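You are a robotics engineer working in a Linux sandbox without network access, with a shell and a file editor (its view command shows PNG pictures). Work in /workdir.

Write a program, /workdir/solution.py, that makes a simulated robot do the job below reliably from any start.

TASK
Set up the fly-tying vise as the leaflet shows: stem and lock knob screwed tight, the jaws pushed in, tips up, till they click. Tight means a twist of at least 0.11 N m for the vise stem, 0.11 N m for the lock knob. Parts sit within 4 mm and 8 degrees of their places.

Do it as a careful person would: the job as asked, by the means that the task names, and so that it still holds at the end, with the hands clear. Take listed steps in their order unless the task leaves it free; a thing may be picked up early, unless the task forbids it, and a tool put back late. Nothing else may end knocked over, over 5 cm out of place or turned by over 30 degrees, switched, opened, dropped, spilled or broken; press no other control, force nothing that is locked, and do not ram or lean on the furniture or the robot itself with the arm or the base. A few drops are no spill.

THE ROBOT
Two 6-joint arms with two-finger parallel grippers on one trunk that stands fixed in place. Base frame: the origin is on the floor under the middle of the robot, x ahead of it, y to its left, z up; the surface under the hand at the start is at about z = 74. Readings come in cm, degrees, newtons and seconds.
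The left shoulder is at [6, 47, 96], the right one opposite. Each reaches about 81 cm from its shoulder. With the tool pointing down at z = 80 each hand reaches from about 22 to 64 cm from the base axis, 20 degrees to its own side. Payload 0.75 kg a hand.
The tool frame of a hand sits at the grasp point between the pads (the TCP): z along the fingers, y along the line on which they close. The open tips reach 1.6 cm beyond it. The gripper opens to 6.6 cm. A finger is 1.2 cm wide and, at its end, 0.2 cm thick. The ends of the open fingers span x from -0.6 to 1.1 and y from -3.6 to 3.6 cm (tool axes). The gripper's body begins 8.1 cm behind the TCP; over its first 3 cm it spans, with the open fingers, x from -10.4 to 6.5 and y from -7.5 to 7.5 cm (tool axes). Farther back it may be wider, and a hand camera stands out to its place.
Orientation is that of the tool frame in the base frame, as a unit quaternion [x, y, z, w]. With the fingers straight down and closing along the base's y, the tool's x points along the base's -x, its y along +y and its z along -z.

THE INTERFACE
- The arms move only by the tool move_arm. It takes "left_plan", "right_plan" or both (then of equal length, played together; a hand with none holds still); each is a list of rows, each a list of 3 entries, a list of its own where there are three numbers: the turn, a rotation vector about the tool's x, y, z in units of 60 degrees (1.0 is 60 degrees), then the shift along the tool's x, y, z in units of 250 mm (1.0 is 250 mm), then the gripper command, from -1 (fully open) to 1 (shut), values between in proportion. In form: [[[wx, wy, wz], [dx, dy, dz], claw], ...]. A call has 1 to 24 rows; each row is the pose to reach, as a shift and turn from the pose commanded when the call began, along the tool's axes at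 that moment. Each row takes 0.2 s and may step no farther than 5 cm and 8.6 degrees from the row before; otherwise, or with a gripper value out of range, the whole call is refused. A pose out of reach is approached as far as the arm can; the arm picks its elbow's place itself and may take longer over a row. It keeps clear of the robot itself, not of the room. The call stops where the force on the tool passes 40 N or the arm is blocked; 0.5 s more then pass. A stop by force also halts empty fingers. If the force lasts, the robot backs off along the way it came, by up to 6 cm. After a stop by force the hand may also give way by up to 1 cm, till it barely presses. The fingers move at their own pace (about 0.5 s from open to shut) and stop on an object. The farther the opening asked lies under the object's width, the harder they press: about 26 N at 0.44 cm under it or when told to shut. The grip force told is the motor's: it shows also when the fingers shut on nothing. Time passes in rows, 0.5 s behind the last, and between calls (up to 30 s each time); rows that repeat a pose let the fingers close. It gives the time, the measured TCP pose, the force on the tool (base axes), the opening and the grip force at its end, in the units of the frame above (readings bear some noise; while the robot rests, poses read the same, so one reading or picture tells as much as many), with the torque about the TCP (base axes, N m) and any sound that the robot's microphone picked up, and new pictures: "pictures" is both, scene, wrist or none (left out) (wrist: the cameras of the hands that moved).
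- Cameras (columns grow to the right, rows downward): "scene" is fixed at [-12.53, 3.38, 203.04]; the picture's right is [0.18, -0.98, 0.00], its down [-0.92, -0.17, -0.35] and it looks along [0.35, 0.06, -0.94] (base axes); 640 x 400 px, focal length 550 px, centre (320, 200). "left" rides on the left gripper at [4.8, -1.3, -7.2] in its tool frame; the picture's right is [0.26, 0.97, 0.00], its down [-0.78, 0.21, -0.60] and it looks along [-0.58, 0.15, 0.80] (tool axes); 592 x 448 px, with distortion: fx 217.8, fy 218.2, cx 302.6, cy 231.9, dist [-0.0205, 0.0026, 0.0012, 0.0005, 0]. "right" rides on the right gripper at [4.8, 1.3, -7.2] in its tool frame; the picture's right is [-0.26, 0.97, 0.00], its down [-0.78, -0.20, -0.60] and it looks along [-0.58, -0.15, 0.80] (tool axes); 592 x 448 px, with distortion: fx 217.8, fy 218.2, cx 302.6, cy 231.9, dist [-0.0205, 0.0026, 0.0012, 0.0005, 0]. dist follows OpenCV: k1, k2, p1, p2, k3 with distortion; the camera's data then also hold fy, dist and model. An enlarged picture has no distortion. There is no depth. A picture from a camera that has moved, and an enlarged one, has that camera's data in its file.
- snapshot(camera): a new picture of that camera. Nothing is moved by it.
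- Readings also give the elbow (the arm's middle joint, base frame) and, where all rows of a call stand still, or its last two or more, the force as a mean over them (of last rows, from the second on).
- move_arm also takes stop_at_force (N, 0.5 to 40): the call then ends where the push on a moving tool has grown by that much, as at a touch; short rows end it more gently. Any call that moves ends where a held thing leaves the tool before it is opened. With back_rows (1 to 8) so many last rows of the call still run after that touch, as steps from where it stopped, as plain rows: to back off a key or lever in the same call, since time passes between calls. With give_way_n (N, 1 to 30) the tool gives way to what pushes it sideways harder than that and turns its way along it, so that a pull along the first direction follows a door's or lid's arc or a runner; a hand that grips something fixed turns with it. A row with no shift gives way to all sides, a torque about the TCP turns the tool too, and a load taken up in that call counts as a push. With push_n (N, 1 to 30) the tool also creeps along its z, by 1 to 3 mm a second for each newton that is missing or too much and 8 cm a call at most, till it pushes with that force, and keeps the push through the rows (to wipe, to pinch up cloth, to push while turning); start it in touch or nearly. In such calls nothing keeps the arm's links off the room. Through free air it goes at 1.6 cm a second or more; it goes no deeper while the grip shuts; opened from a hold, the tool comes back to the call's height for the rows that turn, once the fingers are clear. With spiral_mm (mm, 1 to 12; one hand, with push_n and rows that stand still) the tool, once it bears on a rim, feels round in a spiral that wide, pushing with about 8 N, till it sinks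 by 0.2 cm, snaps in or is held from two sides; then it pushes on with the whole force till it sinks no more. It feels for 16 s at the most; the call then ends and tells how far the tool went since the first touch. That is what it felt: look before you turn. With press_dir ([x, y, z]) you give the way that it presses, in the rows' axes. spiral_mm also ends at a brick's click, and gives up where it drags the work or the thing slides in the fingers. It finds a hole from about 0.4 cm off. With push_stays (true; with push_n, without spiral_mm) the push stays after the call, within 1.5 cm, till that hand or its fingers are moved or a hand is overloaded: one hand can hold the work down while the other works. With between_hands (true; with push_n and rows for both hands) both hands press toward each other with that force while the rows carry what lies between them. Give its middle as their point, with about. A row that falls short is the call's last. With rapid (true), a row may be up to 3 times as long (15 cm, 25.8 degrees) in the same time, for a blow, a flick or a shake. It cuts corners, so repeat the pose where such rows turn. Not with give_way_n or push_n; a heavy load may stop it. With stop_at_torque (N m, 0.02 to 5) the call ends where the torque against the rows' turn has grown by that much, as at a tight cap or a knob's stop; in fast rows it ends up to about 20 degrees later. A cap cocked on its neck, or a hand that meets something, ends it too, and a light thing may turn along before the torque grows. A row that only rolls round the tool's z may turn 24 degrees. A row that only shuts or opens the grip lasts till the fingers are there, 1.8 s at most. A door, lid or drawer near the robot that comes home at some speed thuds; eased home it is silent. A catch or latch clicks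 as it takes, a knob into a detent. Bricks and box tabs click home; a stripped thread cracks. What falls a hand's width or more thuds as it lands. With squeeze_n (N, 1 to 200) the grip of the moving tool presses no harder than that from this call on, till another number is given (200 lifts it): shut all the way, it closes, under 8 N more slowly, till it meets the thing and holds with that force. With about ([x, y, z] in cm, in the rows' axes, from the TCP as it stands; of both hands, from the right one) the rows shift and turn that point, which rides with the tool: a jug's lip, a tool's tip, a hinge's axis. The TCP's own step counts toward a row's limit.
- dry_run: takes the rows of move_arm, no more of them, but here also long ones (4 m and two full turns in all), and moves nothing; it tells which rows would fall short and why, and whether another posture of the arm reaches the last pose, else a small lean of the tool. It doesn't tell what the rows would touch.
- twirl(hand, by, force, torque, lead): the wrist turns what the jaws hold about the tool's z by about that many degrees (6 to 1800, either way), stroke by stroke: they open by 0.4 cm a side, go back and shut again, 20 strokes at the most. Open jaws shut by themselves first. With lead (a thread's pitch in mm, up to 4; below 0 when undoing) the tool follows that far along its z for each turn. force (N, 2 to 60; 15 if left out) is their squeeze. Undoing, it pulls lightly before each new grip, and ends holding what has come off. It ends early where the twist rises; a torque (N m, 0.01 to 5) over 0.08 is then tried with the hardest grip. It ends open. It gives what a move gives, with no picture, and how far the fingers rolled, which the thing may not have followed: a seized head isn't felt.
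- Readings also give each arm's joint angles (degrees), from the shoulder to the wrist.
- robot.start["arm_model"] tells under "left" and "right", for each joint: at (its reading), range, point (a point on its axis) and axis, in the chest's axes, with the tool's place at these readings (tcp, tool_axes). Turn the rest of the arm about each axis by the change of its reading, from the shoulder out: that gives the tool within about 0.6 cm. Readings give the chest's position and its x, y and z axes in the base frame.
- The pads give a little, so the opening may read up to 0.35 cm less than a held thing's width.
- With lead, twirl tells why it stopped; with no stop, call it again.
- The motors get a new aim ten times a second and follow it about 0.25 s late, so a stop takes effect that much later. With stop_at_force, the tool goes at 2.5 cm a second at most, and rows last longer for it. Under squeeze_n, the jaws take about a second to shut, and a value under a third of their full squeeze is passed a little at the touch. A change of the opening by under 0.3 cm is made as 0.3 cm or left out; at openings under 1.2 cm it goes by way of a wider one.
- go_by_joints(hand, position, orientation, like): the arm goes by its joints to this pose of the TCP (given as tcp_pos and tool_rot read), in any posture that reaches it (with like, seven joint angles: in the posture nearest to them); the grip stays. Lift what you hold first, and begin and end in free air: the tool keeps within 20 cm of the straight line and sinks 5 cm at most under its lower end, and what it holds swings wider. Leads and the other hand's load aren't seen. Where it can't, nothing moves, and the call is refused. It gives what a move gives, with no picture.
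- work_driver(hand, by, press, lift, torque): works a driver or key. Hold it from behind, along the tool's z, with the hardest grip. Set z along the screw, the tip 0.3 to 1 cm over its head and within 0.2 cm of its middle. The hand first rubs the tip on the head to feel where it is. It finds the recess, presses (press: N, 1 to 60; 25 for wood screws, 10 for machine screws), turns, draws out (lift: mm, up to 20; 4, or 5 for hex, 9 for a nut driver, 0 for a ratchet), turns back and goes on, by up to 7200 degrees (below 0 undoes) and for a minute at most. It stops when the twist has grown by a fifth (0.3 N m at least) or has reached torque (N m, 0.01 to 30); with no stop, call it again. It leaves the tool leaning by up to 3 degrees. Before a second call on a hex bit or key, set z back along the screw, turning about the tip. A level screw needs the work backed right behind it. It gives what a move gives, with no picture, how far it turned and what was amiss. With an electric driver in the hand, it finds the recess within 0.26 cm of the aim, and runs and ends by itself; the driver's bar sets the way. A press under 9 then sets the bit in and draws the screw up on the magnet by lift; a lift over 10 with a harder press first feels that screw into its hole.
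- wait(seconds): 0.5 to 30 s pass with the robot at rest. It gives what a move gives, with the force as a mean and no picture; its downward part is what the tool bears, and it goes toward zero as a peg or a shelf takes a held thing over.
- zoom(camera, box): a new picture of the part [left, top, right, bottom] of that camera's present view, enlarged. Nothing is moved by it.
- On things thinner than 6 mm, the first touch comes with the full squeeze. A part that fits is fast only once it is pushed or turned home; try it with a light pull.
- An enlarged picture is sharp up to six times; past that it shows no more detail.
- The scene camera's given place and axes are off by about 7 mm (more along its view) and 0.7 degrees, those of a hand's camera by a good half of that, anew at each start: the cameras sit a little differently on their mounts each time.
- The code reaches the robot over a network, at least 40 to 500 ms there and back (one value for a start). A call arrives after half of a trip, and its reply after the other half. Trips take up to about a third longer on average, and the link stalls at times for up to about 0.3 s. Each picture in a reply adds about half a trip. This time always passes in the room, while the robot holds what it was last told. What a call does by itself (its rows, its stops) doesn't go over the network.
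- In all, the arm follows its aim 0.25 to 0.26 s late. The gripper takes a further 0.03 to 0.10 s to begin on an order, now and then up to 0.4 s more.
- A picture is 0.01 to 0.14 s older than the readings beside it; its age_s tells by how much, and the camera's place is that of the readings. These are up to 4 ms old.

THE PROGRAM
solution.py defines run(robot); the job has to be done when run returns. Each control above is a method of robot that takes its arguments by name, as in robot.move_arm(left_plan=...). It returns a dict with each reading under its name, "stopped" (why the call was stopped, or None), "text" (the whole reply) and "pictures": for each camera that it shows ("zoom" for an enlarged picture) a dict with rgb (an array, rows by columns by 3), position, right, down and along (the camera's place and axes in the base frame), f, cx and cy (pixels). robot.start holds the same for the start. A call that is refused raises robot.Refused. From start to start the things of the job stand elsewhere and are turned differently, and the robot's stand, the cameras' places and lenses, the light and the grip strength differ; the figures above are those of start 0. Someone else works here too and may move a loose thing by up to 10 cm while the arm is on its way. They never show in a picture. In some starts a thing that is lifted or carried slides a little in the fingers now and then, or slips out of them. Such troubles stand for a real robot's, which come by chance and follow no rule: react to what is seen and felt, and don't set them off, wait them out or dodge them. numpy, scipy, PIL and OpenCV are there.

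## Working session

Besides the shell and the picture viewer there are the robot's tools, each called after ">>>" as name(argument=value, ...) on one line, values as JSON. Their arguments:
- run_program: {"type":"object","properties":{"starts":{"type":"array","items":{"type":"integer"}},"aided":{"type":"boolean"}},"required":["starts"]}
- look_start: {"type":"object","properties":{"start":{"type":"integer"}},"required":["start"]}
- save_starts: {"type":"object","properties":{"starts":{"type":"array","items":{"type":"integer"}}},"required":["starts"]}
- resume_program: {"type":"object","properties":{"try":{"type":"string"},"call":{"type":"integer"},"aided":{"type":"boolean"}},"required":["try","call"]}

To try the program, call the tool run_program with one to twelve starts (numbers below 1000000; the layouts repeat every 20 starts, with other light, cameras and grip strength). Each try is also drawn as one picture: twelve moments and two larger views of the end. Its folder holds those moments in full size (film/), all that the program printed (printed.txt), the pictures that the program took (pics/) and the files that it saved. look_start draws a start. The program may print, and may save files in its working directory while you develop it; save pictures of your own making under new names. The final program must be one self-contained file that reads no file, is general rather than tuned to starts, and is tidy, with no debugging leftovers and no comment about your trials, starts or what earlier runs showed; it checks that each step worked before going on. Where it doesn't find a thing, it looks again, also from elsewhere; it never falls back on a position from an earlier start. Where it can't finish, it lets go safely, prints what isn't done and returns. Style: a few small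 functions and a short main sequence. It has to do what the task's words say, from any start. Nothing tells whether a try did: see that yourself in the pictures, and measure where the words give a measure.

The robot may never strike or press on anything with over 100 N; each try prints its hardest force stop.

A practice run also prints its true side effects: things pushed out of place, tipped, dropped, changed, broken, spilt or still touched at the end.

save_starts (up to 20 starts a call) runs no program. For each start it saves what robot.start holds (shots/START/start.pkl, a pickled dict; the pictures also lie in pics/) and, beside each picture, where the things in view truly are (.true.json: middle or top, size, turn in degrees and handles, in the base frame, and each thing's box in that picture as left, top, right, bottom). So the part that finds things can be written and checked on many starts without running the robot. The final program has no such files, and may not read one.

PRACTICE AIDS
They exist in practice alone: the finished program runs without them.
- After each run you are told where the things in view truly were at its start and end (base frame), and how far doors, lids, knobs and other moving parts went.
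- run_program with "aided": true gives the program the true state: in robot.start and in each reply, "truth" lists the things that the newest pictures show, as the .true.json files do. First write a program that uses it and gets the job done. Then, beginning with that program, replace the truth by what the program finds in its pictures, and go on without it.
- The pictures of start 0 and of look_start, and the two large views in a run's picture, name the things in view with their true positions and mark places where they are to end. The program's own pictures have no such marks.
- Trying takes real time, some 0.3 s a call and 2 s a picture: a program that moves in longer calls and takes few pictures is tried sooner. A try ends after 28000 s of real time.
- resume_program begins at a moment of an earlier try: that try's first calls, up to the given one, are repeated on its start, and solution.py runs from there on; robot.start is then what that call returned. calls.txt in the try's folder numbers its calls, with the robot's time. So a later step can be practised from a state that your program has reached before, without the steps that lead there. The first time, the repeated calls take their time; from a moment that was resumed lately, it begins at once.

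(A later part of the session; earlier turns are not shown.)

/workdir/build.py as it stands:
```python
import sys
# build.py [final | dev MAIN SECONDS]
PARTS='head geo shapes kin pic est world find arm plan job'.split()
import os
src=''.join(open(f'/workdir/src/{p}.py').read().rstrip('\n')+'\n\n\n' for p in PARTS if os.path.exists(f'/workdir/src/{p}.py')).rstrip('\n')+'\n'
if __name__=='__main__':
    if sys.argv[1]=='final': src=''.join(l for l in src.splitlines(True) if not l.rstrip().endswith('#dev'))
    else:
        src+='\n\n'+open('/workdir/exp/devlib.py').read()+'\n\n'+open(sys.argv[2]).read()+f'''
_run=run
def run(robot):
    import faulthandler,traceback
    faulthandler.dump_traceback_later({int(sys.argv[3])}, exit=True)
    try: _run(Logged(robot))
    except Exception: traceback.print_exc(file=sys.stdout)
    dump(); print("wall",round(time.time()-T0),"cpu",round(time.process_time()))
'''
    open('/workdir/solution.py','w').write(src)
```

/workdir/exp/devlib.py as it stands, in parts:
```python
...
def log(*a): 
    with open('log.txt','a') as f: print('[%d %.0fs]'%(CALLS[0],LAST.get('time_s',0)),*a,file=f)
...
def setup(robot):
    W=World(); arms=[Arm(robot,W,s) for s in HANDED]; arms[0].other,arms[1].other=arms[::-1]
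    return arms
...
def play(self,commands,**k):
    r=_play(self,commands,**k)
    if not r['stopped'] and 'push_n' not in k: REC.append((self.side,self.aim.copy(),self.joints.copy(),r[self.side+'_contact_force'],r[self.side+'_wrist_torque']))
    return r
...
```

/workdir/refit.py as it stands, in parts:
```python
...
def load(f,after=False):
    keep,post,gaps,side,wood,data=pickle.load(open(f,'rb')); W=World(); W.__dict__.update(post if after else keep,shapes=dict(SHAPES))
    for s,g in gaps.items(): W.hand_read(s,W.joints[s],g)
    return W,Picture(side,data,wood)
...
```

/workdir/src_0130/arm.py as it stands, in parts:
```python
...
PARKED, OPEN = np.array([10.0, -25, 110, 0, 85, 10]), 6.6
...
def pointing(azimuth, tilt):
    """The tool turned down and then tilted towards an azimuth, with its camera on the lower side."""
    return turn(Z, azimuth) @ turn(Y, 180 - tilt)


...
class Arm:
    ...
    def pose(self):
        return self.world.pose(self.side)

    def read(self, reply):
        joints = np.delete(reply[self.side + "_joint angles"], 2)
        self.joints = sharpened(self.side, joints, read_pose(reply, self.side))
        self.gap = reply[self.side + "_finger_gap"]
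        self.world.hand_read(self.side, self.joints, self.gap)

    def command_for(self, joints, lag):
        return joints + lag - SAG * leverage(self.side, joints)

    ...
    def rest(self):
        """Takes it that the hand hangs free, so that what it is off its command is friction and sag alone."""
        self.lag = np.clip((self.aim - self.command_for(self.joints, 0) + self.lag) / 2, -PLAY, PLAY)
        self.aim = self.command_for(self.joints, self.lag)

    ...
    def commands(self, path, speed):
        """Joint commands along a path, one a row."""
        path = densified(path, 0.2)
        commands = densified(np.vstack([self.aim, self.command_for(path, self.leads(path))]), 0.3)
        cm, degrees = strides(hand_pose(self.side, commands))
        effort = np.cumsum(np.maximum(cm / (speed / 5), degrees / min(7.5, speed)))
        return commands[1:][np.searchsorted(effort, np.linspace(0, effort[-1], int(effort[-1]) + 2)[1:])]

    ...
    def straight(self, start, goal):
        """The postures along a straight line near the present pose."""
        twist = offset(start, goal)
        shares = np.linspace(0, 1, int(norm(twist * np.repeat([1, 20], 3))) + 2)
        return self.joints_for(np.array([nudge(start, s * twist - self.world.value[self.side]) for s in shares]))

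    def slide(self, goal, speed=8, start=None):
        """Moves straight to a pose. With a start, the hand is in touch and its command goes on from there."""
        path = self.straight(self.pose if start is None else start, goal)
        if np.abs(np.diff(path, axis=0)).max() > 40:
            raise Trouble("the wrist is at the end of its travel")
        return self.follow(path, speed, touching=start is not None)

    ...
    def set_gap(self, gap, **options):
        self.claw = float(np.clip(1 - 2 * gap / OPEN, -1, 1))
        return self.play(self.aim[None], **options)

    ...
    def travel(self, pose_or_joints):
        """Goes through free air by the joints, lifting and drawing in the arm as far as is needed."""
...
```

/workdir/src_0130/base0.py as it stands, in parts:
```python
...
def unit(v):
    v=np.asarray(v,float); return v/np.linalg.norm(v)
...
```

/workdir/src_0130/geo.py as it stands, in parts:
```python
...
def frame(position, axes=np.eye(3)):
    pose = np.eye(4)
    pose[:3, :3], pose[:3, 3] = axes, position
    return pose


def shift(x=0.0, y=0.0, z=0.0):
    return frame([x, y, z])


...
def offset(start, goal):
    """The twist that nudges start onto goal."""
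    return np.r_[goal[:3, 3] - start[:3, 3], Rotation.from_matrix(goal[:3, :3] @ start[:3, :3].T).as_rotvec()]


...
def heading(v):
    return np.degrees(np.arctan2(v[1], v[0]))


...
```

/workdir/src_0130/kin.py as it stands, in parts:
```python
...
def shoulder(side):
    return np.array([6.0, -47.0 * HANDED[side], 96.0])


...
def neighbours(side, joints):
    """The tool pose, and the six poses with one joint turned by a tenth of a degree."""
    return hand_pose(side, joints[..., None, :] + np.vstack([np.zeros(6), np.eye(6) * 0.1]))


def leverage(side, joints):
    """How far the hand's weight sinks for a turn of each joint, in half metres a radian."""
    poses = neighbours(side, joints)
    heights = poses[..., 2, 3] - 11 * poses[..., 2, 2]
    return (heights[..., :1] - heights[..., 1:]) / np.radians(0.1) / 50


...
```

View /workdir/v/a.png

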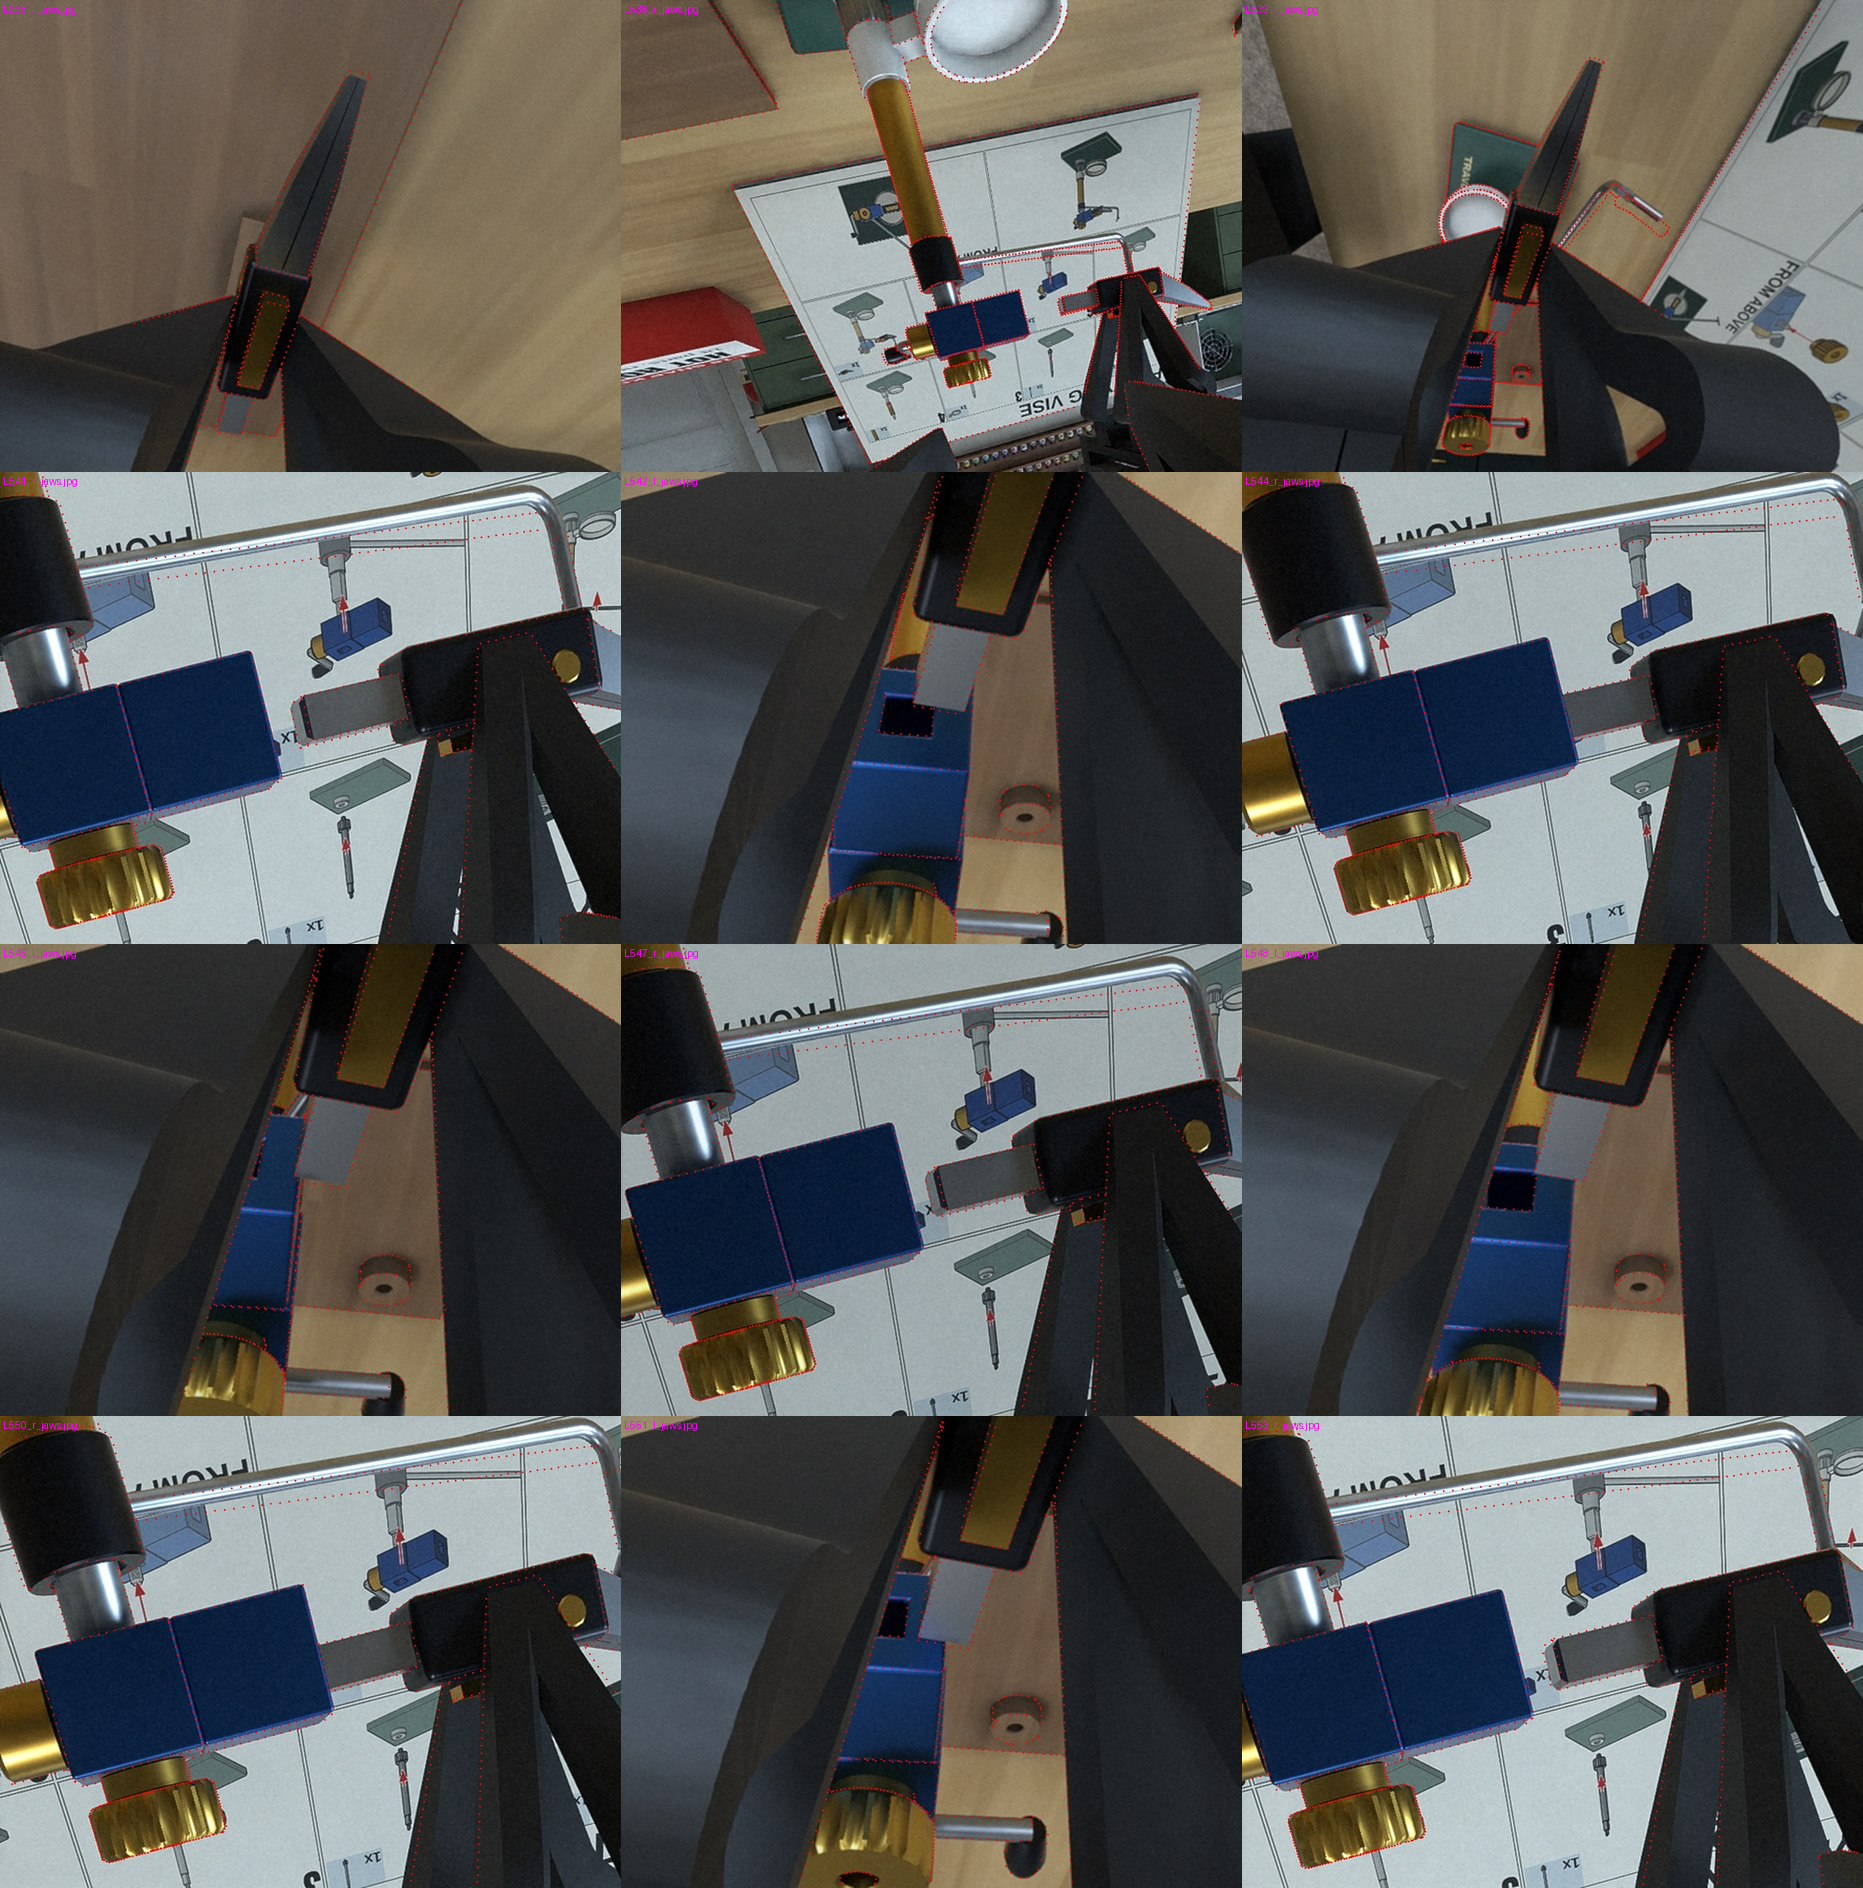

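```bash
cd /workdir; cat > t_k.py <<'E'
exec(open('/workdir/dev1.py').read())
D={'left':[], 'right':[]}
for f in sys.argv[1:]:
    for side,aim,q,F,T in pickle.load(open(f,'rb')):
        here,*o=neighbours(side,q); J=np.array([offset(here,x) for x in o])/np.radians(0.1); J[:,:3]/=100
        D[side].append(np.r_[aim-q,J@np.r_[F,T],leverage(side,q)])
for s,d in D.items():
    d=np.array(d); print(s,len(d))
    for j in range(6):
        A=np.c_[d[:,j],np.ones(len(d)),d[:,12+j]]; c=np.linalg.lstsq(A,d[:,6+j],rcond=None)[0]
        print(j,c,'res %.3f'%np.std(A@c-d[:,6+j]),'sd lag %.2f'%d[:,j].std(),'sd tau %.2f'%d[:,6+j].std())
print(np.array(D['left'])[-14:,:12])
E
timeout 60 python3 t_k.py runs/025_start1/rec.pkl runs/024_start1/rec.pkl
```

```text
left 47
0 [-0.98 -0.08  0.  ] res 0.344 sd lag 0.61 sd tau 0.69
1 [-0.01 -0.96  1.32] res 0.433 sd lag 0.71 sd tau 0.48
2 [-1.51 -0.95  1.09] res 0.786 sd lag 0.74 sd tau 1.38
3 [ -0.52  -0.09 -11.9 ] res 0.257 sd lag 0.28 sd tau 0.30
4 [ -1.32   0.24 -31.6 ] res 0.708 sd lag 0.39 sd tau 0.97
5 [-0.06 -0.02  0.  ] res 0.040 sd lag 0.50 sd tau 0.05
right 17
0 [-0.09 -0.04  0.  ] res 0.133 sd lag 0.35 sd tau 0.14
1 [-0.37 -0.3   0.11] res 0.405 sd lag 0.65 sd tau 0.47
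2 [-0.33  2.53 -4.3 ] res 0.480 sd lag 0.85 sd tau 0.60
3 [0.01 0.02 0.47] res 0.035 sd lag 0.57 sd tau 0.04
4 [-0.25  0.24 -5.72] res 0.291 sd lag 0.50 sd tau 0.36
5 [-0.01  0.01  0.  ] res 0.027 sd lag 0.73 sd tau 0.03
[[-0.13 -2.44  0.36  0.33 -0.33 -0.37 -0.45  0.38 -0.61 -0.12 -0.63  0.03]
 [ 0.16 -1.91  0.78 -0.14 -0.41  1.01 -0.14 -0.02 -0.76 -0.08 -0.53 -0.03]
 [ 0.01 -0.7  -1.15 -0.4   0.86 -0.19 -0.25 -0.11 -0.74 -0.17 -0.49 -0.02]
 [-0.61 -1.17 -0.22  0.08 -0.21 -0.89  0.21 -0.2  -0.69  0.11 -0.36 -0.06]
 [ 0.44 -0.22 -1.7  -0.48  0.15 -0.11  0.22  0.51  1.23  0.12  0.71  0.04]
 [-0.31 -2.32  0.41  0.35 -0.32 -0.57  0.12  0.14 -0.8   0.08 -0.66  0.05]
 [-0.24 -2.1   0.91 -0.27 -0.62  0.58 -0.25  0.27 -0.27 -0.11 -0.28 -0.03]
 [ 0.43 -1.18 -0.5  -0.19  0.4   0.53  0.03 -0.15 -1.05  0.02 -0.62 -0.02]
 [ 0.82 -1.11 -0.23 -0.42 -0.09  0.91 -0.2  -0.11 -0.59 -0.14 -0.36 -0.02]
 [ 0.1  -0.8  -0.59 -0.14 -0.06  0.02  0.21 -0.12  0.07  0.15  0.12 -0.  ]
 [-0.23 -0.95 -0.52 -0.02  0.58 -0.99  0.11 -0.11 -0.04  0.04  0.04  0.01]
 [-0.39 -0.31 -0.02 -0.07 -0.21 -0.11 -0.27 -0.57 -0.68 -0.08 -0.19  0.03]
 [-0.24 -0.47  0.28 -0.26 -0.27  0.36  0.07 -0.23 -0.07 -0.01  0.04 -0.03]
 [-0.31 -0.43  0.07  0.21 -0.05 -0.21  0.11 -1.44 -0.99  0.21 -0.11  0.08]]
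```

```bash
cd /workdir; cat > exp/stiff.py <<'E'
K0=np.radians([43,265,227,10.1,37.1,10.4])
def jac(side,q):
    here,*o=neighbours(side,q); J=np.array([offset(here,x) for x in o])/np.radians(0.1); J[:,:3]/=100; return J
def run(robot):
    arms=setup(robot)
    for a,spot in zip(arms,((29,22),(29,-29))):
        a.set_gap(0); P=frame([*spot,75.6])@pointing(heading(np.r_[spot,0]-shoulder(a.side)),0)
        a.travel(shift(z=6)@P); a.slide(shift(z=-1.5)@P,3,a.pose)
        q=a.joints.copy(); base=a.command_for(q,0); rad=unit((np.r_[spot,0]-shoulder(a.side))*[1,1,0]); tan=np.cross(Z,rad)
        for f in [(0,0,5),(0,0,12),(0,0,20),(0,0,28),(0,3,22),(0,6,22),(0,0,22),(0,-3,22),(0,-6,22),(0,0,22),(6,0,22),(0,0,22),(-6,0,22),(0,0,22),(0,0,10)]:
            F=f[0]*rad+f[1]*tan-f[2]*Z; J=jac(a.side,q); tau=J[:,:3]@F
            goal=base+tau/K0; r=a.play(np.vstack([np.linspace(a.aim,goal,6)[1:],goal,goal]))
            Fr,Tr=np.array(r[a.side+'_contact_force']),r[a.side+'_wrist_torque']
            log(a.side,f,'read',np.array([-Fr@rad,-Fr@tan,Fr[2]]),Tr,'dq',a.joints-q,'lead',a.aim-a.command_for(a.joints,0),'tau',-J@np.r_[Fr,Tr])
        a.play(np.linspace(a.aim,base,4)[1:]); a.rest(); a.slide(shift(z=8)@a.pose); a.travel(PARKED)
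E
python3 build.py dev exp/stiff.py 400
```

```text
(no output)
```

>>> run_program(starts=[1,21], aided=true)

```text
start 1: the program ran to its end; ended at 7 s after 3 calls; force stops 1, the hardest at 56 N; side effects: none; picture: runs/026_start1/film.png
truly, at the start (base frame, cm): vise pedestal middle [40.5, 14.0, 75.4], turned -98.0 degrees; clippings dish middle [37.4, 36.7, 75.8], turned 117.0 degrees; spacer sleeve middle [34.5, 0.9, 77.2], turned -72.0 degrees; bobbin cradle middle [52.6, 26.3, 76.1], turned 100.0 degrees; rotary head middle [37.0, -6.9, 75.9], turned 77.0 degrees; vise stem middle [44.5, -14.8, 83.8], turned -88.0 degrees; lock knob middle [45.1, -1.4, 75.5], turned -99.0 degrees; vise jaws middle [44.2, 41.6, 77.2], turned 77.0 degrees; vise stem board middle [40.3, -9.9, 75.0], turned -88.0 degrees; vise jaws board middle [38.1, 41.6, 74.9], turned -84.0 degrees; leaflet middle [66.6, 13.6, 87.3], turned -90.0 degrees
truly, at the end (base frame, cm): vise pedestal middle [40.5, 14.0, 75.4], turned -98.0 degrees; clippings dish middle [37.4, 36.7, 75.8], turned 117.0 degrees; spacer sleeve middle [34.5, 0.9, 77.2], turned -72.0 degrees; bobbin cradle middle [52.6, 26.3, 76.1], turned 100.0 degrees; rotary head middle [37.0, -6.9, 75.9], turned 77.0 degrees; vise stem middle [44.5, -14.8, 83.8], turned -88.0 degrees; lock knob middle [45.1, -1.4, 75.5], turned -99.0 degrees; vise jaws middle [44.2, 41.6, 77.2], turned 77.0 degrees; vise jaws board middle [38.1, 41.6, 74.9], turned -84.0 degrees; vise stem board middle [40.3, -9.9, 75.0], turned -88.0 degrees; leaflet middle [66.6, 13.6, 87.3], turned -90.0 degrees
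Traceback (most recent call last):
  File "solution.py", line 1693, in run
    try: _run(Logged(robot))
         ~~~~^^^^^^^^^^^^^^^
  File "solution.py", line 1680, in run
    a.travel(shift(z=6)@P); a.slide(shift(z=-1.5)@P,3,a.pose)
                            ~~~~~~~^^^^^^^^^^^^^^^^^^^^^^^^^^
  File "solution.py", line 920, in slide
    return self.follow(path, speed, touching=start is not None)
           ~~~~~~~~~~~^^^^^^^^^^^^^^^^^^^^^^^^^^^^^^^^^^^^^^^^^
  File "solution.py", line 905, in follow
    self.play(part)
    ~~~~~~~~~^^^^^^
  File "solution.py", line 1666, in play
    r=_play(self,commands,**k)
  File "solution.py", line 878, in play
    raise Trouble(f"the {self.side} arm was stopped: {reply['stopped']}")
<run_path>.Trouble: the left arm was stopped: stopped in row 13 (left hand): the force on the tool passed its limit at 56 N (the readings are from after the stop); the commanded pose is now the measured one
wall 3 cpu 1

start 21: the program ran to its end; ended at 7 s after 3 calls; force stops 1, the hardest at 51 N; side effects: none; picture: runs/026_start21/film.png
truly, at the start (base frame, cm): vise pedestal middle [40.5, 14.0, 75.4], turned -98.0 degrees; clippings dish middle [37.4, 36.7, 75.8], turned 117.0 degrees; spacer sleeve middle [34.5, 0.9, 77.2], turned -72.0 degrees; bobbin cradle middle [52.6, 26.3, 76.1], turned 100.0 degrees; rotary head middle [37.0, -6.9, 75.9], turned 77.0 degrees; vise stem middle [44.5, -14.8, 83.8], turned -88.0 degrees; lock knob middle [45.1, -1.4, 75.5], turned -99.0 degrees; vise jaws middle [44.2, 41.6, 77.2], turned 77.0 degrees; vise stem board middle [40.3, -9.9, 75.0], turned -88.0 degrees; vise jaws board middle [38.1, 41.6, 74.9], turned -84.0 degrees; leaflet middle [66.6, 13.6, 87.3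], turned -90.0 degrees
truly, at the end (base frame, cm): vise pedestal middle [40.5, 14.0, 75.4], turned -98.0 degrees; clippings dish middle [37.4, 36.7, 75.8], turned 117.0 degrees; spacer sleeve middle [34.5, 0.9, 77.2], turned -72.0 degrees; bobbin cradle middle [52.6, 26.3, 76.1], turned 100.0 degrees; rotary head middle [37.0, -6.9, 75.9], turned 77.0 degrees; vise stem middle [44.5, -14.8, 83.8], turned -88.0 degrees; lock knob middle [45.1, -1.4, 75.5], turned -99.0 degrees; vise jaws middle [44.2, 41.6, 77.2], turned 77.0 degrees; vise jaws board middle [38.1, 41.6, 74.9], turned -84.0 degrees; vise stem board middle [40.3, -9.9, 75.0], turned -88.0 degrees; leaflet middle [66.6, 13.6, 87.3], turned -90.0 degrees
Traceback (most recent call last):
  File "solution.py", line 1693, in run
    try: _run(Logged(robot))
         ~~~~^^^^^^^^^^^^^^^
  File "solution.py", line 1680, in run
    a.travel(shift(z=6)@P); a.slide(shift(z=-1.5)@P,3,a.pose)
                            ~~~~~~~^^^^^^^^^^^^^^^^^^^^^^^^^^
  File "solution.py", line 920, in slide
    return self.follow(path, speed, touching=start is not None)
           ~~~~~~~~~~~^^^^^^^^^^^^^^^^^^^^^^^^^^^^^^^^^^^^^^^^^
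  File "solution.py", line 905, in follow
    self.play(part)
    ~~~~~~~~~^^^^^^
  File "solution.py", line 1666, in play
    r=_play(self,commands,**k)
  File "solution.py", line 878, in play
    raise Trouble(f"the {self.side} arm was stopped: {reply['stopped']}")
<run_path>.Trouble: the left arm was stopped: stopped in row 13 (left hand): the force on the tool passed its limit at 51 N (the readings are from after the stop); the commanded pose is now the measured one
wall 3 cpu 1
```

```bash
cd /workdir; cut -c1-260 runs/026_start1/log.txt; cut -c1-260 runs/026_start21/log.txt
```

```text
[3 7s]    ! move_arm stopped in row 13 (left hand): the force on the tool passed its limit at 56 N (the readings are from after the stop); the commanded pose is now the measured one ['stopped in row 13 (left hand): the force on the tool passed its limit at 56 
[3 7s]    ! move_arm stopped in row 13 (left hand): the force on the tool passed its limit at 51 N (the readings are from after the stop); the commanded pose is now the measured one ['stopped in row 13 (left hand): the force on the tool passed its limit at 51 
```

```bash
cd /workdir; python3 - <<'E'
p='exp/stiff.py'; s=open(p).read()
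s=s.replace("a.travel(shift(z=6)@P); a.slide(shift(z=-1.5)@P,3,a.pose)","a.travel(shift(z=6)@P); a.play(a.commands(a.straight(a.pose,shift(z=-3)@P),2.5)[:24],stop_at_force=10); log(a.pose[:3,3])")
s=s.replace("(0,0,28),","(0,0,24),").replace(",22)",",18)").replace("(29,18)","(29,22)")
open(p,'w').write(s)
E
python3 build.py dev exp/stiff.py 400
```

```text
(no output)
```

>>> run_program(starts=[1,21], aided=true)

```text
start 1: the program ran to its end; ended at 83 s after 42 calls; force stops 0; side effects: none; picture: runs/027_start1/film.png
truly, at the start (base frame, cm): vise pedestal middle [40.5, 14.0, 75.4], turned -98.0 degrees; clippings dish middle [37.4, 36.7, 75.8], turned 117.0 degrees; spacer sleeve middle [34.5, 0.9, 77.2], turned -72.0 degrees; bobbin cradle middle [52.6, 26.3, 76.1], turned 100.0 degrees; rotary head middle [37.0, -6.9, 75.9], turned 77.0 degrees; vise stem middle [44.5, -14.8, 83.8], turned -88.0 degrees; lock knob middle [45.1, -1.4, 75.5], turned -99.0 degrees; vise jaws middle [44.2, 41.6, 77.2], turned 77.0 degrees; vise stem board middle [40.3, -9.9, 75.0], turned -88.0 degrees; vise jaws board middle [38.1, 41.6, 74.9], turned -84.0 degrees; leaflet middle [66.6, 13.6, 87.3], turned -90.0 degrees
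truly, at the end (base frame, cm): vise pedestal middle [40.5, 14.0, 75.4], turned -98.0 degrees; clippings dish middle [37.4, 36.7, 75.8], turned 117.0 degrees; spacer sleeve middle [34.5, 0.9, 77.2], turned -72.0 degrees; bobbin cradle middle [52.6, 26.3, 76.1], turned 100.0 degrees; rotary head middle [37.0, -6.9, 75.9], turned 77.0 degrees; vise stem middle [44.5, -14.8, 83.8], turned -88.0 degrees; lock knob middle [45.1, -1.4, 75.5], turned -99.0 degrees; vise jaws middle [44.2, 41.6, 77.2], turned 77.0 degrees; vise jaws board middle [38.1, 41.6, 74.9], turned -84.0 degrees
wall 34 cpu 1

start 21: the program ran to its end; ended at 99 s after 42 calls; force stops 0; side effects: none; picture: runs/027_start21/film.png
truly, at the start (base frame, cm): vise pedestal middle [40.5, 14.0, 75.4], turned -98.0 degrees; clippings dish middle [37.4, 36.7, 75.8], turned 117.0 degrees; spacer sleeve middle [34.5, 0.9, 77.2], turned -72.0 degrees; bobbin cradle middle [52.6, 26.3, 76.1], turned 100.0 degrees; rotary head middle [37.0, -6.9, 75.9], turned 77.0 degrees; vise stem middle [44.5, -14.8, 83.8], turned -88.0 degrees; lock knob middle [45.1, -1.4, 75.5], turned -99.0 degrees; vise jaws middle [44.2, 41.6, 77.2], turned 77.0 degrees; vise stem board middle [40.3, -9.9, 75.0], turned -88.0 degrees; vise jaws board middle [38.1, 41.6, 74.9], turned -84.0 degrees; leaflet middle [66.6, 13.6, 87.3], turned -90.0 degrees
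truly, at the end (base frame, cm): vise pedestal middle [40.5, 14.0, 75.4], turned -98.0 degrees; clippings dish middle [37.4, 36.7, 75.8], turned 117.0 degrees; spacer sleeve middle [34.5, 0.9, 77.2], turned -72.0 degrees; bobbin cradle middle [52.6, 26.3, 76.1], turned 100.0 degrees; rotary head middle [37.0, -6.9, 75.9], turned 77.0 degrees; vise stem middle [44.5, -14.8, 83.8], turned -88.0 degrees; lock knob middle [45.1, -1.4, 75.5], turned -99.0 degrees; vise jaws middle [44.2, 41.6, 77.2], turned 77.0 degrees; vise jaws board middle [38.1, 41.6, 74.9], turned -84.0 degrees
wall 40 cpu 1
```

```bash
cd /workdir; cut -c1-260 runs/027_start1/log.txt; cut -c1-260 runs/027_start21/log.txt
```

```text
[3 6s]    ! move_arm stopped in row 14 (left hand): the force on the tool changed by as much as was asked; the commanded pose now lies on the row's line, as far along as the tool got ["stopped in row 14 (left hand): the force on the tool changed by as much as 
[3 6s] [28.71 22.25 75.62]
[4 8s] left (0, 0, 5) read [-0.62 -0.38 -1.  ] [-0.02, -0.02, -0.03] dq [-0.02 -0.03  0.   -0.07  0.01 -0.07] lead [ 0.02  0.39  0.2   0.07 -0.03  0.07] tau [ 0.1  -0.18  0.15  0.07  0.16  0.03]
[5 10s] left (0, 0, 12) read [-1.56  0.08 -0.2 ] [0.01, 0.01, 0.04] dq [-0.   -0.02 -0.02  0.13  0.12 -0.08] lead [ 0.    0.89  0.5  -0.12 -0.17  0.08] tau [ 0.02  0.24  0.66 -0.04  0.3  -0.04]
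[6 12s] left (0, 0, 20) read [ 0.37 -0.48  8.3 ] [-0.02, -0.03, 0.04] dq [-0.01 -0.03  0.07 -0.08 -0.01  0.01] lead [ 0.01  1.48  0.73  0.09 -0.07 -0.01] tau [ 0.2   2.75  1.18  0.02 -0.06 -0.04]
[7 14s] left (0, 0, 24) read [-1.32 -0.55 10.8 ] [0.02, 0.06, 0.02] dq [-0.02 -0.06  0.13 -0.09 -0.11  0.01] lead [ 0.02  1.8   0.82  0.09  0.01 -0.01] tau [ 0.21  3.84  2.25  0.03  0.18 -0.02]
[8 16s] left (0, 3, 18) read [-0.52  7.27  8.5 ] [-0.04, 0.18, 0.02] dq [ 0.24 -0.05  0.12 -1.29 -0.06  0.3 ] lead [-1.58  1.35  0.6  -0.57 -0.01 -0.3 ] tau [-2.42  2.87  1.49 -0.9  -0.01 -0.02]
[9 18s] left (0, 6, 18) read [-0.76  2.87  2.9 ] [-0.1, -0.02, -0.01] dq [-1.59 -0.02  0.12 -3.18 -0.07 -0.09] lead [-1.09  1.33  0.6  -0.54 -0.    0.09] tau [-0.97  1.22  0.89 -0.33  0.23  0.01]
[10 20s] left (0, 0, 18) read [-0.86 -8.32  8.3 ] [0.1, -0.04, -0.03] dq [-1.99 -0.1   0.18 -1.19 -0.1   0.11] lead [ 1.99  1.41  0.54  1.19  0.03 -0.11] tau [2.76 2.91 1.65 0.99 0.1  0.03]
[11 22s] left (0, -3, 18) read [ 0.94 -9.02  8.3 ] [0.08, -0.13, 0.0] dq [-1.   -0.11  0.17  0.62 -0.01  0.31] lead [ 2.34  1.42  0.55  1.25 -0.07 -0.31] tau [ 3.03  2.62  0.91  1.07 -0.19 -0.  ]
[12 24s] left (0, -6, 18) read [-0.45 -7.87  8.  ] [0.09, -0.14, 0.01] dq [ 0.67 -0.12  0.17  2.42  0.01  0.42] lead [ 2.02  1.42  0.55  1.32 -0.09 -0.42] tau [ 2.66  2.8   1.49  0.94  0.09 -0.01]
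[13 26s] left (0, 0, 18) read [-0.49  6.56  7.3 ] [-0.06, 0.1, 0.04] dq [ 1.18 -0.11  0.19  0.7  -0.09  0.2 ] lead [-1.18  1.41  0.53 -0.69  0.01 -0.2 ] tau [-2.16  2.53  1.36 -0.81  0.06 -0.04]
[14 28s] left (6, 0, 18) read [10.21  4.74 15.4 ] [0.26, 0.38, 0.08] dq [ 1.27 -0.13  0.31  0.31 -0.39  0.42] lead [-1.28  1.17 -0.27 -0.32 -1.54 -0.42] tau [-1.52  2.64 -2.63 -0.65 -2.53 -0.08]
[15 30s] left (0, 0, 18) read [0.42 3.56 4.7 ] [-0.07, 0.05, 0.04] dq [ 1.25 -0.12  0.29  0.31 -0.31  0.23] lead [-1.25  1.42  0.43 -0.31  0.23 -0.23] tau [-1.15  1.51  0.57 -0.47 -0.08 -0.04]
[16 32s] left (-6, 0, 18) read [-5.82  2.09  7.1 ] [-0.18, -0.09, -0.02] dq [ 0.85 -0.11  0.27  0.23  1.    0.32] lead [-0.84  1.67  1.14 -0.21  0.78 -0.32] tau [-0.72  3.77  3.96 -0.24  1.34  0.02]
[17 34s] left (0, 0, 18) read [ 4.8   2.11 15.2 ] [0.0, 0.07, 0.01] dq [ 0.81 -0.11  0.29  0.31  0.91  0.11] lead [-0.81  1.4   0.42 -0.31 -0.99 -0.11] tau [-0.7   4.08  0.19 -0.27 -1.05 -0.01]
[18 36s] left (0, 0, 10) read [6.64 3.82 7.3 ] [0.06, 0.07, -0.03] dq [ 0.8  -0.13  0.31  0.41  0.91  0.01] lead [-0.8   0.85  0.08 -0.41 -0.95 -0.01] tau [-1.32  1.01 -1.94 -0.4  -1.44  0.03]
[24 48s]    ! move_arm stopped in row 16 (right hand): the force on the tool changed by as much as was asked; the commanded pose now lies on the row's line, as far along as the tool got ["stopped in row 16 (right hand): the force on the tool changed by as much
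[24 48s] [ 28.71 -29.2   75.53]
[25 50s] right (0, 0, 5) read [-0.84 -0.74 -1.  ] [0.0, -0.01, -0.01] dq [ 0.04 -0.04 -0.04  0.49 -0.01 -0.22] lead [-0.04  0.35  0.21 -0.49 -0.02  0.22] tau [-0.2  -0.11  0.27 -0.08  0.18 -0.01]
[26 52s] right (0, 0, 12) read [-0.43 -0.55 -0.3 ] [0.01, -0.03, -0.04] dq [ 0.05 -0.06 -0.02  0.21  0.01 -0.01] lead [-0.05  0.81  0.42 -0.22 -0.08  0.01] tau [-0.12  0.03  0.19 -0.08  0.12 -0.04]
[27 54s] right (0, 0, 20) read [-1.4  -0.81  7.8 ] [-0.05, 0.03, 0.03] dq [ 0.01 -0.05  0.07  0.09 -0.2  -0.02] lead [-0.01  1.3   0.59 -0.11  0.08  0.02] tau [-0.26  2.48  1.63 -0.04  0.2   0.03]
[28 56s] right (0, 0, 24) read [-0.65 -0.51 10.9 ] [-0.05, 0.04, -0.03] dq [ 0.01 -0.05  0.08  0.1  -0.2  -0.02] lead [-0.01  1.55  0.72 -0.13  0.07  0.02] tau [-0.12  3.21  1.68 -0.07  0.03 -0.03]
[29 58s] right (0, 3, 18) read [2.59 8.01 9.8 ] [-0.14, -0.04, 0.13] dq [-0.13 -0.07  0.09  0.47 -0.19 -0.12] lead [1.28 1.19 0.51 1.1  0.09 0.12] tau [ 2.18  2.24  0.03  0.92 -0.6   0.13]
[30 60s] right (0, 6, 18) read [ 1.65 12.17 11.6 ] [-0.26, 0.01, 0.18] dq [-0.4  -0.1   0.13  1.38 -0.24 -0.12] lead [2.7  1.23 0.47 1.77 0.14 0.12] tau [ 3.33  2.84  0.59  1.39 -0.53  0.18]
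[31 62s] right (0, 0, 18) read [-0.1  -2.08  2.8 ] [0.05, 0.0, -0.03] dq [ 0.05 -0.05  0.08  0.46 -0.2  -0.21] lead [-0.05  1.17  0.52 -0.49  0.1   0.21] tau [-0.57  0.86  0.45 -0.24  0.04 -0.03]
[32 64s] right (0, -3, 18) read [-1.23 -4.5   4.7 ] [0.04, 0.02, -0.02] dq [-0.02 -0.1   0.11 -0.72 -0.08 -0.42] lead [-1.13  1.22  0.49 -0.89 -0.02  0.42] tau [-1.28  1.62  1.2  -0.46  0.23 -0.02]
[33 66s] right (0, -6, 18) read [-0.18 -6.08  5.7 ] [0.09, 0.08, -0.05] dq [-0.57 -0.13  0.21 -2.6  -0.21  0.09] lead [-1.74  1.25  0.38 -0.6   0.1  -0.09] tau [-1.7   1.67  0.83 -0.67  0.   -0.05]
[34 68s] right (0, 0, 18) read [-0.72  8.82  8.4 ] [-0.11, -0.04, 0.09] dq [-1.1  -0.17  0.18 -1.21 -0.09  0.29] lead [ 1.1   1.29  0.41  1.19 -0.01 -0.29] tau [2.45 2.54 1.41 0.95 0.08 0.09]
[35 70s] right (6, 0, 18) read [11.1   2.99 17.1 ] [-0.32, 0.33, 0.05] dq [-0.59 -0.15  0.28 -0.45 -0.3   0.06] lead [ 0.59  1.   -0.39  0.44 -1.65 -0.06] tau [ 0.81  2.2  -3.4   0.35 -2.74  0.05]
[36 72s] right (0, 0, 18) read [-0.08  1.84  3.4 ] [-0.03, -0.01, 0.03] dq [-0.65 -0.08  0.12 -0.28  0.03 -0.3 ] lead [ 0.65  1.2   0.48  0.26 -0.13  0.3 ] tau [ 0.5   0.99  0.48  0.21 -0.    0.03]
[37 74s] right (-6, 0, 18) read [-6.42  2.99  7.6 ] [0.02, -0.12, -0.03] dq [-0.49 -0.16  0.18 -0.02  0.7  -0.02] lead [ 0.49  1.54  1.13 -0.01  1.05  0.02] tau [ 0.9   3.62  4.11  0.27  1.37 -0.03]
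[38 76s] right (0, 0, 18) read [ 3.55  1.29 15.2 ] [-0.16, 0.18, -0.03] dq [-0.4  -0.12  0.2  -0.22  0.62 -0.02] lead [ 0.4   1.24  0.4   0.19 -0.72  0.02] tau [ 0.4   3.42  0.1   0.1  -1.   -0.03]
[39 78s] right (0, 0, 10) read [4.06 4.06 5.6 ] [-0.11, 0.02, 0.04] dq [-0.44 -0.12  0.19 -0.03  0.61 -0.11] lead [ 0.44  0.74  0.14  0.02 -0.67  0.11] tau [ 1.13  0.7  -1.25  0.45 -0.91  0.04]
[3 7s]    ! move_arm stopped in row 14 (left hand): the force on the tool changed by as much as was asked; the commanded pose now lies on the row's line, as far along as the tool got ["stopped in row 14 (left hand): the force on the tool changed by as much as 
[3 7s] [28.69 22.26 75.62]
[4 10s] left (0, 0, 5) read [-2.49  0.25 -1.2 ] [0.05, 0.01, 0.03] dq [ 0.17 -0.05  0.05 -0.3   0.    0.3 ] lead [-0.17  0.41  0.15  0.29 -0.02 -0.3 ] tau [-0.05  0.06  0.89 -0.04  0.46 -0.03]
[5 12s] left (0, 0, 12) read [-1.78  0.28 -0.1 ] [-0.01, -0.02, -0.01] dq [ 0.17 -0.17  0.31 -0.3  -0.5   0.3 ] lead [-0.17  1.04  0.17  0.28  0.44 -0.3 ] tau [-0.1   0.35  0.81 -0.02  0.38  0.01]
[6 15s] left (0, 0, 20) read [-3.45 -0.5   5.1 ] [-0.01, 0.0, -0.03] dq [ 0.16 -0.22  0.42 -0.31 -0.68  0.3 ] lead [-0.16  1.66  0.38  0.28  0.59 -0.3 ] tau [0.14 2.42 2.38 0.07 0.68 0.03]
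[7 17s] left (0, 0, 24) read [-5.05  0.71  8.1 ] [0.0, 0.03, 0.0] dq [ 0.17 -0.22  0.44 -0.38 -0.69  0.32] lead [-0.17  1.96  0.52  0.34  0.59 -0.32] tau [-0.23  3.73  3.55 -0.09  0.97  0.  ]
[8 19s] left (0, 3, 18) read [-1.58  5.67  7.  ] [-0.02, 0.11, 0.06] dq [ 0.15 -0.21  0.42 -1.33 -0.39  0.19] lead [-1.5   1.52  0.3  -0.56  0.31 -0.19] tau [-1.84  2.61  1.76 -0.72  0.23 -0.06]
[9 22s] left (0, 6, 18) read [-1.64  8.71  8.8 ] [-0.01, 0.2, 0.09] dq [ 0.07 -0.22  0.51 -2.69 -0.5   0.31] lead [-2.75  1.52  0.21 -1.07  0.42 -0.31] tau [-2.83  3.16  2.01 -1.12  0.17 -0.09]
[10 24s] left (0, 0, 18) read [-2.67 -5.56  5.8 ] [0.13, -0.05, -0.04] dq [-0.66 -0.29  0.55 -0.87 -0.49  0.12] lead [ 0.66  1.6   0.17  0.84  0.41 -0.12] tau [1.83 2.43 2.06 0.71 0.46 0.04]
[11 26s] left (0, -3, 18) read [-0.26 -9.    8.6 ] [0.12, -0.06, -0.11] dq [-0.67 -0.33  0.56 -0.07 -0.46  0.21] lead [ 2.01  1.63  0.15  1.91  0.38 -0.21] tau [ 2.91  2.89  1.43  1.14 -0.01  0.11]
[12 28s] left (0, -6, 18) read [ 0.26 -9.76  8.2 ] [0.09, -0.14, 0.02] dq [ 0.3  -0.31  0.56  2.   -0.26  0.49] lead [ 2.38  1.6   0.16  1.7   0.19 -0.49] tau [ 3.29  2.73  1.2   1.14 -0.04 -0.02]
[13 31s] left (0, 0, 18) read [-0.86  3.64  5.3 ] [-0.1, 0.08, 0.0] dq [ 0.99 -0.28  0.56  0.21 -0.28  0.01] lead [-0.99  1.58  0.16 -0.23  0.2  -0.01] tau [-1.22  1.97  1.25 -0.47  0.17  0.  ]
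[14 33s] left (6, 0, 18) read [10.12  3.46 14.5 ] [0.17, 0.22, -0.03] dq [ 1.17 -0.29  0.58 -0.28 -0.37  0.61] lead [-1.18  1.32 -0.55  0.27 -1.57 -0.61] tau [-1.2   2.53 -2.57 -0.38 -2.34  0.03]
[15 36s] left (0, 0, 18) read [-0.68  2.8   8.8 ] [0.04, 0.12, 0.03] dq [ 1.06 -0.32  0.66 -0.   -0.47  0.3 ] lead [-1.06  1.62  0.06 -0.02  0.39 -0.3 ] tau [-0.91  2.98  1.59 -0.37 -0.   -0.03]
[16 38s] left (-6, 0, 18) read [-6.8   1.91  6.1 ] [-0.19, -0.11, -0.01] dq [ 0.95 -0.26  0.53 -0.1   0.41  0.29] lead [-0.95  1.82  0.87  0.06  1.36 -0.29] tau [-0.65  3.65  4.26 -0.23  1.56  0.01]
[17 40s] left (0, 0, 18) read [ 5.23  3.47 16.3 ] [0.06, 0.11, -0.01] dq [ 1.   -0.29  0.63 -0.3   0.33  0.6 ] lead [-1.    1.59  0.08  0.28 -0.4  -0.6 ] tau [-1.18  4.28  0.08 -0.4  -1.21  0.01]
[18 43s] left (0, 0, 10) read [4.62 2.81 5.2 ] [0.01, 0.04, 0.0] dq [ 0.91 -0.31  0.64  0.01  0.34  0.3 ] lead [-0.91  1.03 -0.25 -0.02 -0.38 -0.3 ] tau [-0.95  0.77 -1.31 -0.32 -0.98  0.  ]
[24 57s]    ! move_arm stopped in row 16 (right hand): the force on the tool changed by as much as was asked; the commanded pose now lies on the row's line, as far along as the tool got ["stopped in row 16 (right hand): the force on the tool changed by as much
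[24 57s] [ 28.72 -29.26  75.54]
[25 59s] right (0, 0, 5) read [-0.46  0.87 -1.  ] [0.03, -0.01, 0.0] dq [ 0.01 -0.02  0.01  0.01 -0.12  0.  ] lead [-0.01  0.33  0.16 -0.    0.1  -0.  ] tau [ 0.25 -0.17  0.11  0.07  0.12  0.  ]
[26 62s] right (0, 0, 12) read [ 0.58 -0.07 -0.4 ] [0.01, 0.0, 0.01] dq [ 0.01 -0.03 -0.02  0.01  0.1   0.02] lead [-0.01  0.78  0.42 -0.   -0.13 -0.02] tau [-0.03 -0.23 -0.32 -0.   -0.11  0.01]
[27 64s] right (0, 0, 20) read [-1.37  0.69  9.1 ] [-0.07, 0.09, 0.01] dq [ 0.01 -0.05  0.1  -0.06 -0.32  0.04] lead [-0.01  1.3   0.57  0.08  0.27 -0.04] tau [0.19 2.79 1.73 0.07 0.14 0.01]
[28 66s] right (0, 0, 24) read [-1.03 -0.34  9.9 ] [-0.01, 0.02, 0.02] dq [ 0.02 -0.07  0.1  -0.08 -0.31  0.12] lead [-0.02  1.57  0.7   0.1   0.25 -0.12] tau [-0.12  3.04  1.77 -0.01  0.17  0.02]
[29 69s] right (0, 3, 18) read [-0.46  0.87  1.2 ] [-0.01, -0.03, 0.07] dq [ 0.95 -0.04  0.04  1.09 -0.11  0.21] lead [ 0.2   1.16  0.56  0.48  0.06 -0.21] tau [0.18 0.46 0.39 0.15 0.11 0.07]
[30 71s] right (0, 6, 18) read [0.12 4.86 4.3 ] [-0.09, -0.07, 0.05] dq [ 0.99 -0.01  0.06  2.   -0.04  0.51] lead [ 1.31  1.13  0.55  1.11 -0.02 -0.51] tau [ 1.35  1.21  0.51  0.54 -0.04  0.05]
[31 73s] right (0, 0, 18) read [-0.12 -6.64  7.8 ] [0.0, 0.17, -0.09] dq [ 1.17  0.02  0.07  1.13 -0.04 -0.39] lead [-1.17  1.1   0.53 -1.11 -0.01  0.39] tau [-1.82  2.14  0.96 -0.73 -0.12 -0.09]
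[32 76s] right (0, -3, 18) read [ 0.17 -7.25  6.9 ] [0.09, 0.1, -0.09] dq [ 0.59 -0.04  0.09 -0.58  0.1   0.03] lead [-1.74  1.16  0.51 -0.95 -0.14 -0.03] tau [-2.    1.93  0.81 -0.8  -0.06 -0.09]
[33 78s] right (0, -6, 18) read [-0.2  -6.58  5.9 ] [0.11, 0.08, -0.11] dq [-0.56 -0.07  0.2  -2.16 -0.02  0.22] lead [-1.74  1.19  0.4  -0.92 -0.02 -0.22] tau [-1.79  1.75  0.88 -0.76  0.04 -0.11]
[34 81s] right (0, 0, 18) read [ 0.88  6.8  11.  ] [-0.15, 0.05, 0.1] dq [-1.02 -0.11  0.25 -1.3  -0.03  0.4 ] lead [ 1.02  1.23  0.35  1.32 -0.02 -0.4 ] tau [ 1.86  2.86  0.91  0.75 -0.33  0.1 ]
[35 83s] right (6, 0, 18) read [ 9.25  3.55 11.  ] [-0.2, 0.21, 0.04] dq [-0.88 -0.15  0.29 -0.7  -0.7   0.5 ] lead [ 0.88  1.01 -0.4   0.71 -1.2  -0.5 ] tau [ 0.98  0.98 -3.17  0.37 -2.16  0.04]
[36 85s] right (0, 0, 18) read [-1.26  2.77  4.3 ] [-0.05, 0.0, 0.01] dq [-0.94 -0.14  0.22 -0.45 -0.5   0.12] lead [ 0.94  1.26  0.38  0.47  0.46 -0.12] tau [0.79 1.47 1.13 0.28 0.21 0.01]
[37 88s] right (-6, 0, 18) read [-6.13  3.53  7.2 ] [0.05, -0.08, 0.03] dq [-0.72 -0.04  0.08 -0.09  0.97 -0.48] lead [0.72 1.42 1.23 0.12 0.83 0.48] tau [0.99 3.42 3.92 0.36 1.3  0.03]
[38 90s] right (0, 0, 18) read [ 3.93  1.62 18.  ] [-0.19, 0.23, -0.03] dq [-0.71 -0.05  0.2  -0.12  0.78 -0.21] lead [ 0.71  1.17  0.4   0.13 -0.82  0.21] tau [ 0.5   4.08  0.25  0.13 -1.12 -0.03]
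[39 92s] right (0, 0, 10) read [4.27 2.37 9.2 ] [-0.16, 0.18, 0.04] dq [-0.64 -0.08  0.27 -0.21  0.66  0.  ] lead [ 0.64  0.7   0.07  0.22 -0.69 -0.  ] tau [ 0.64  1.54 -1.02  0.26 -1.11  0.04]
```

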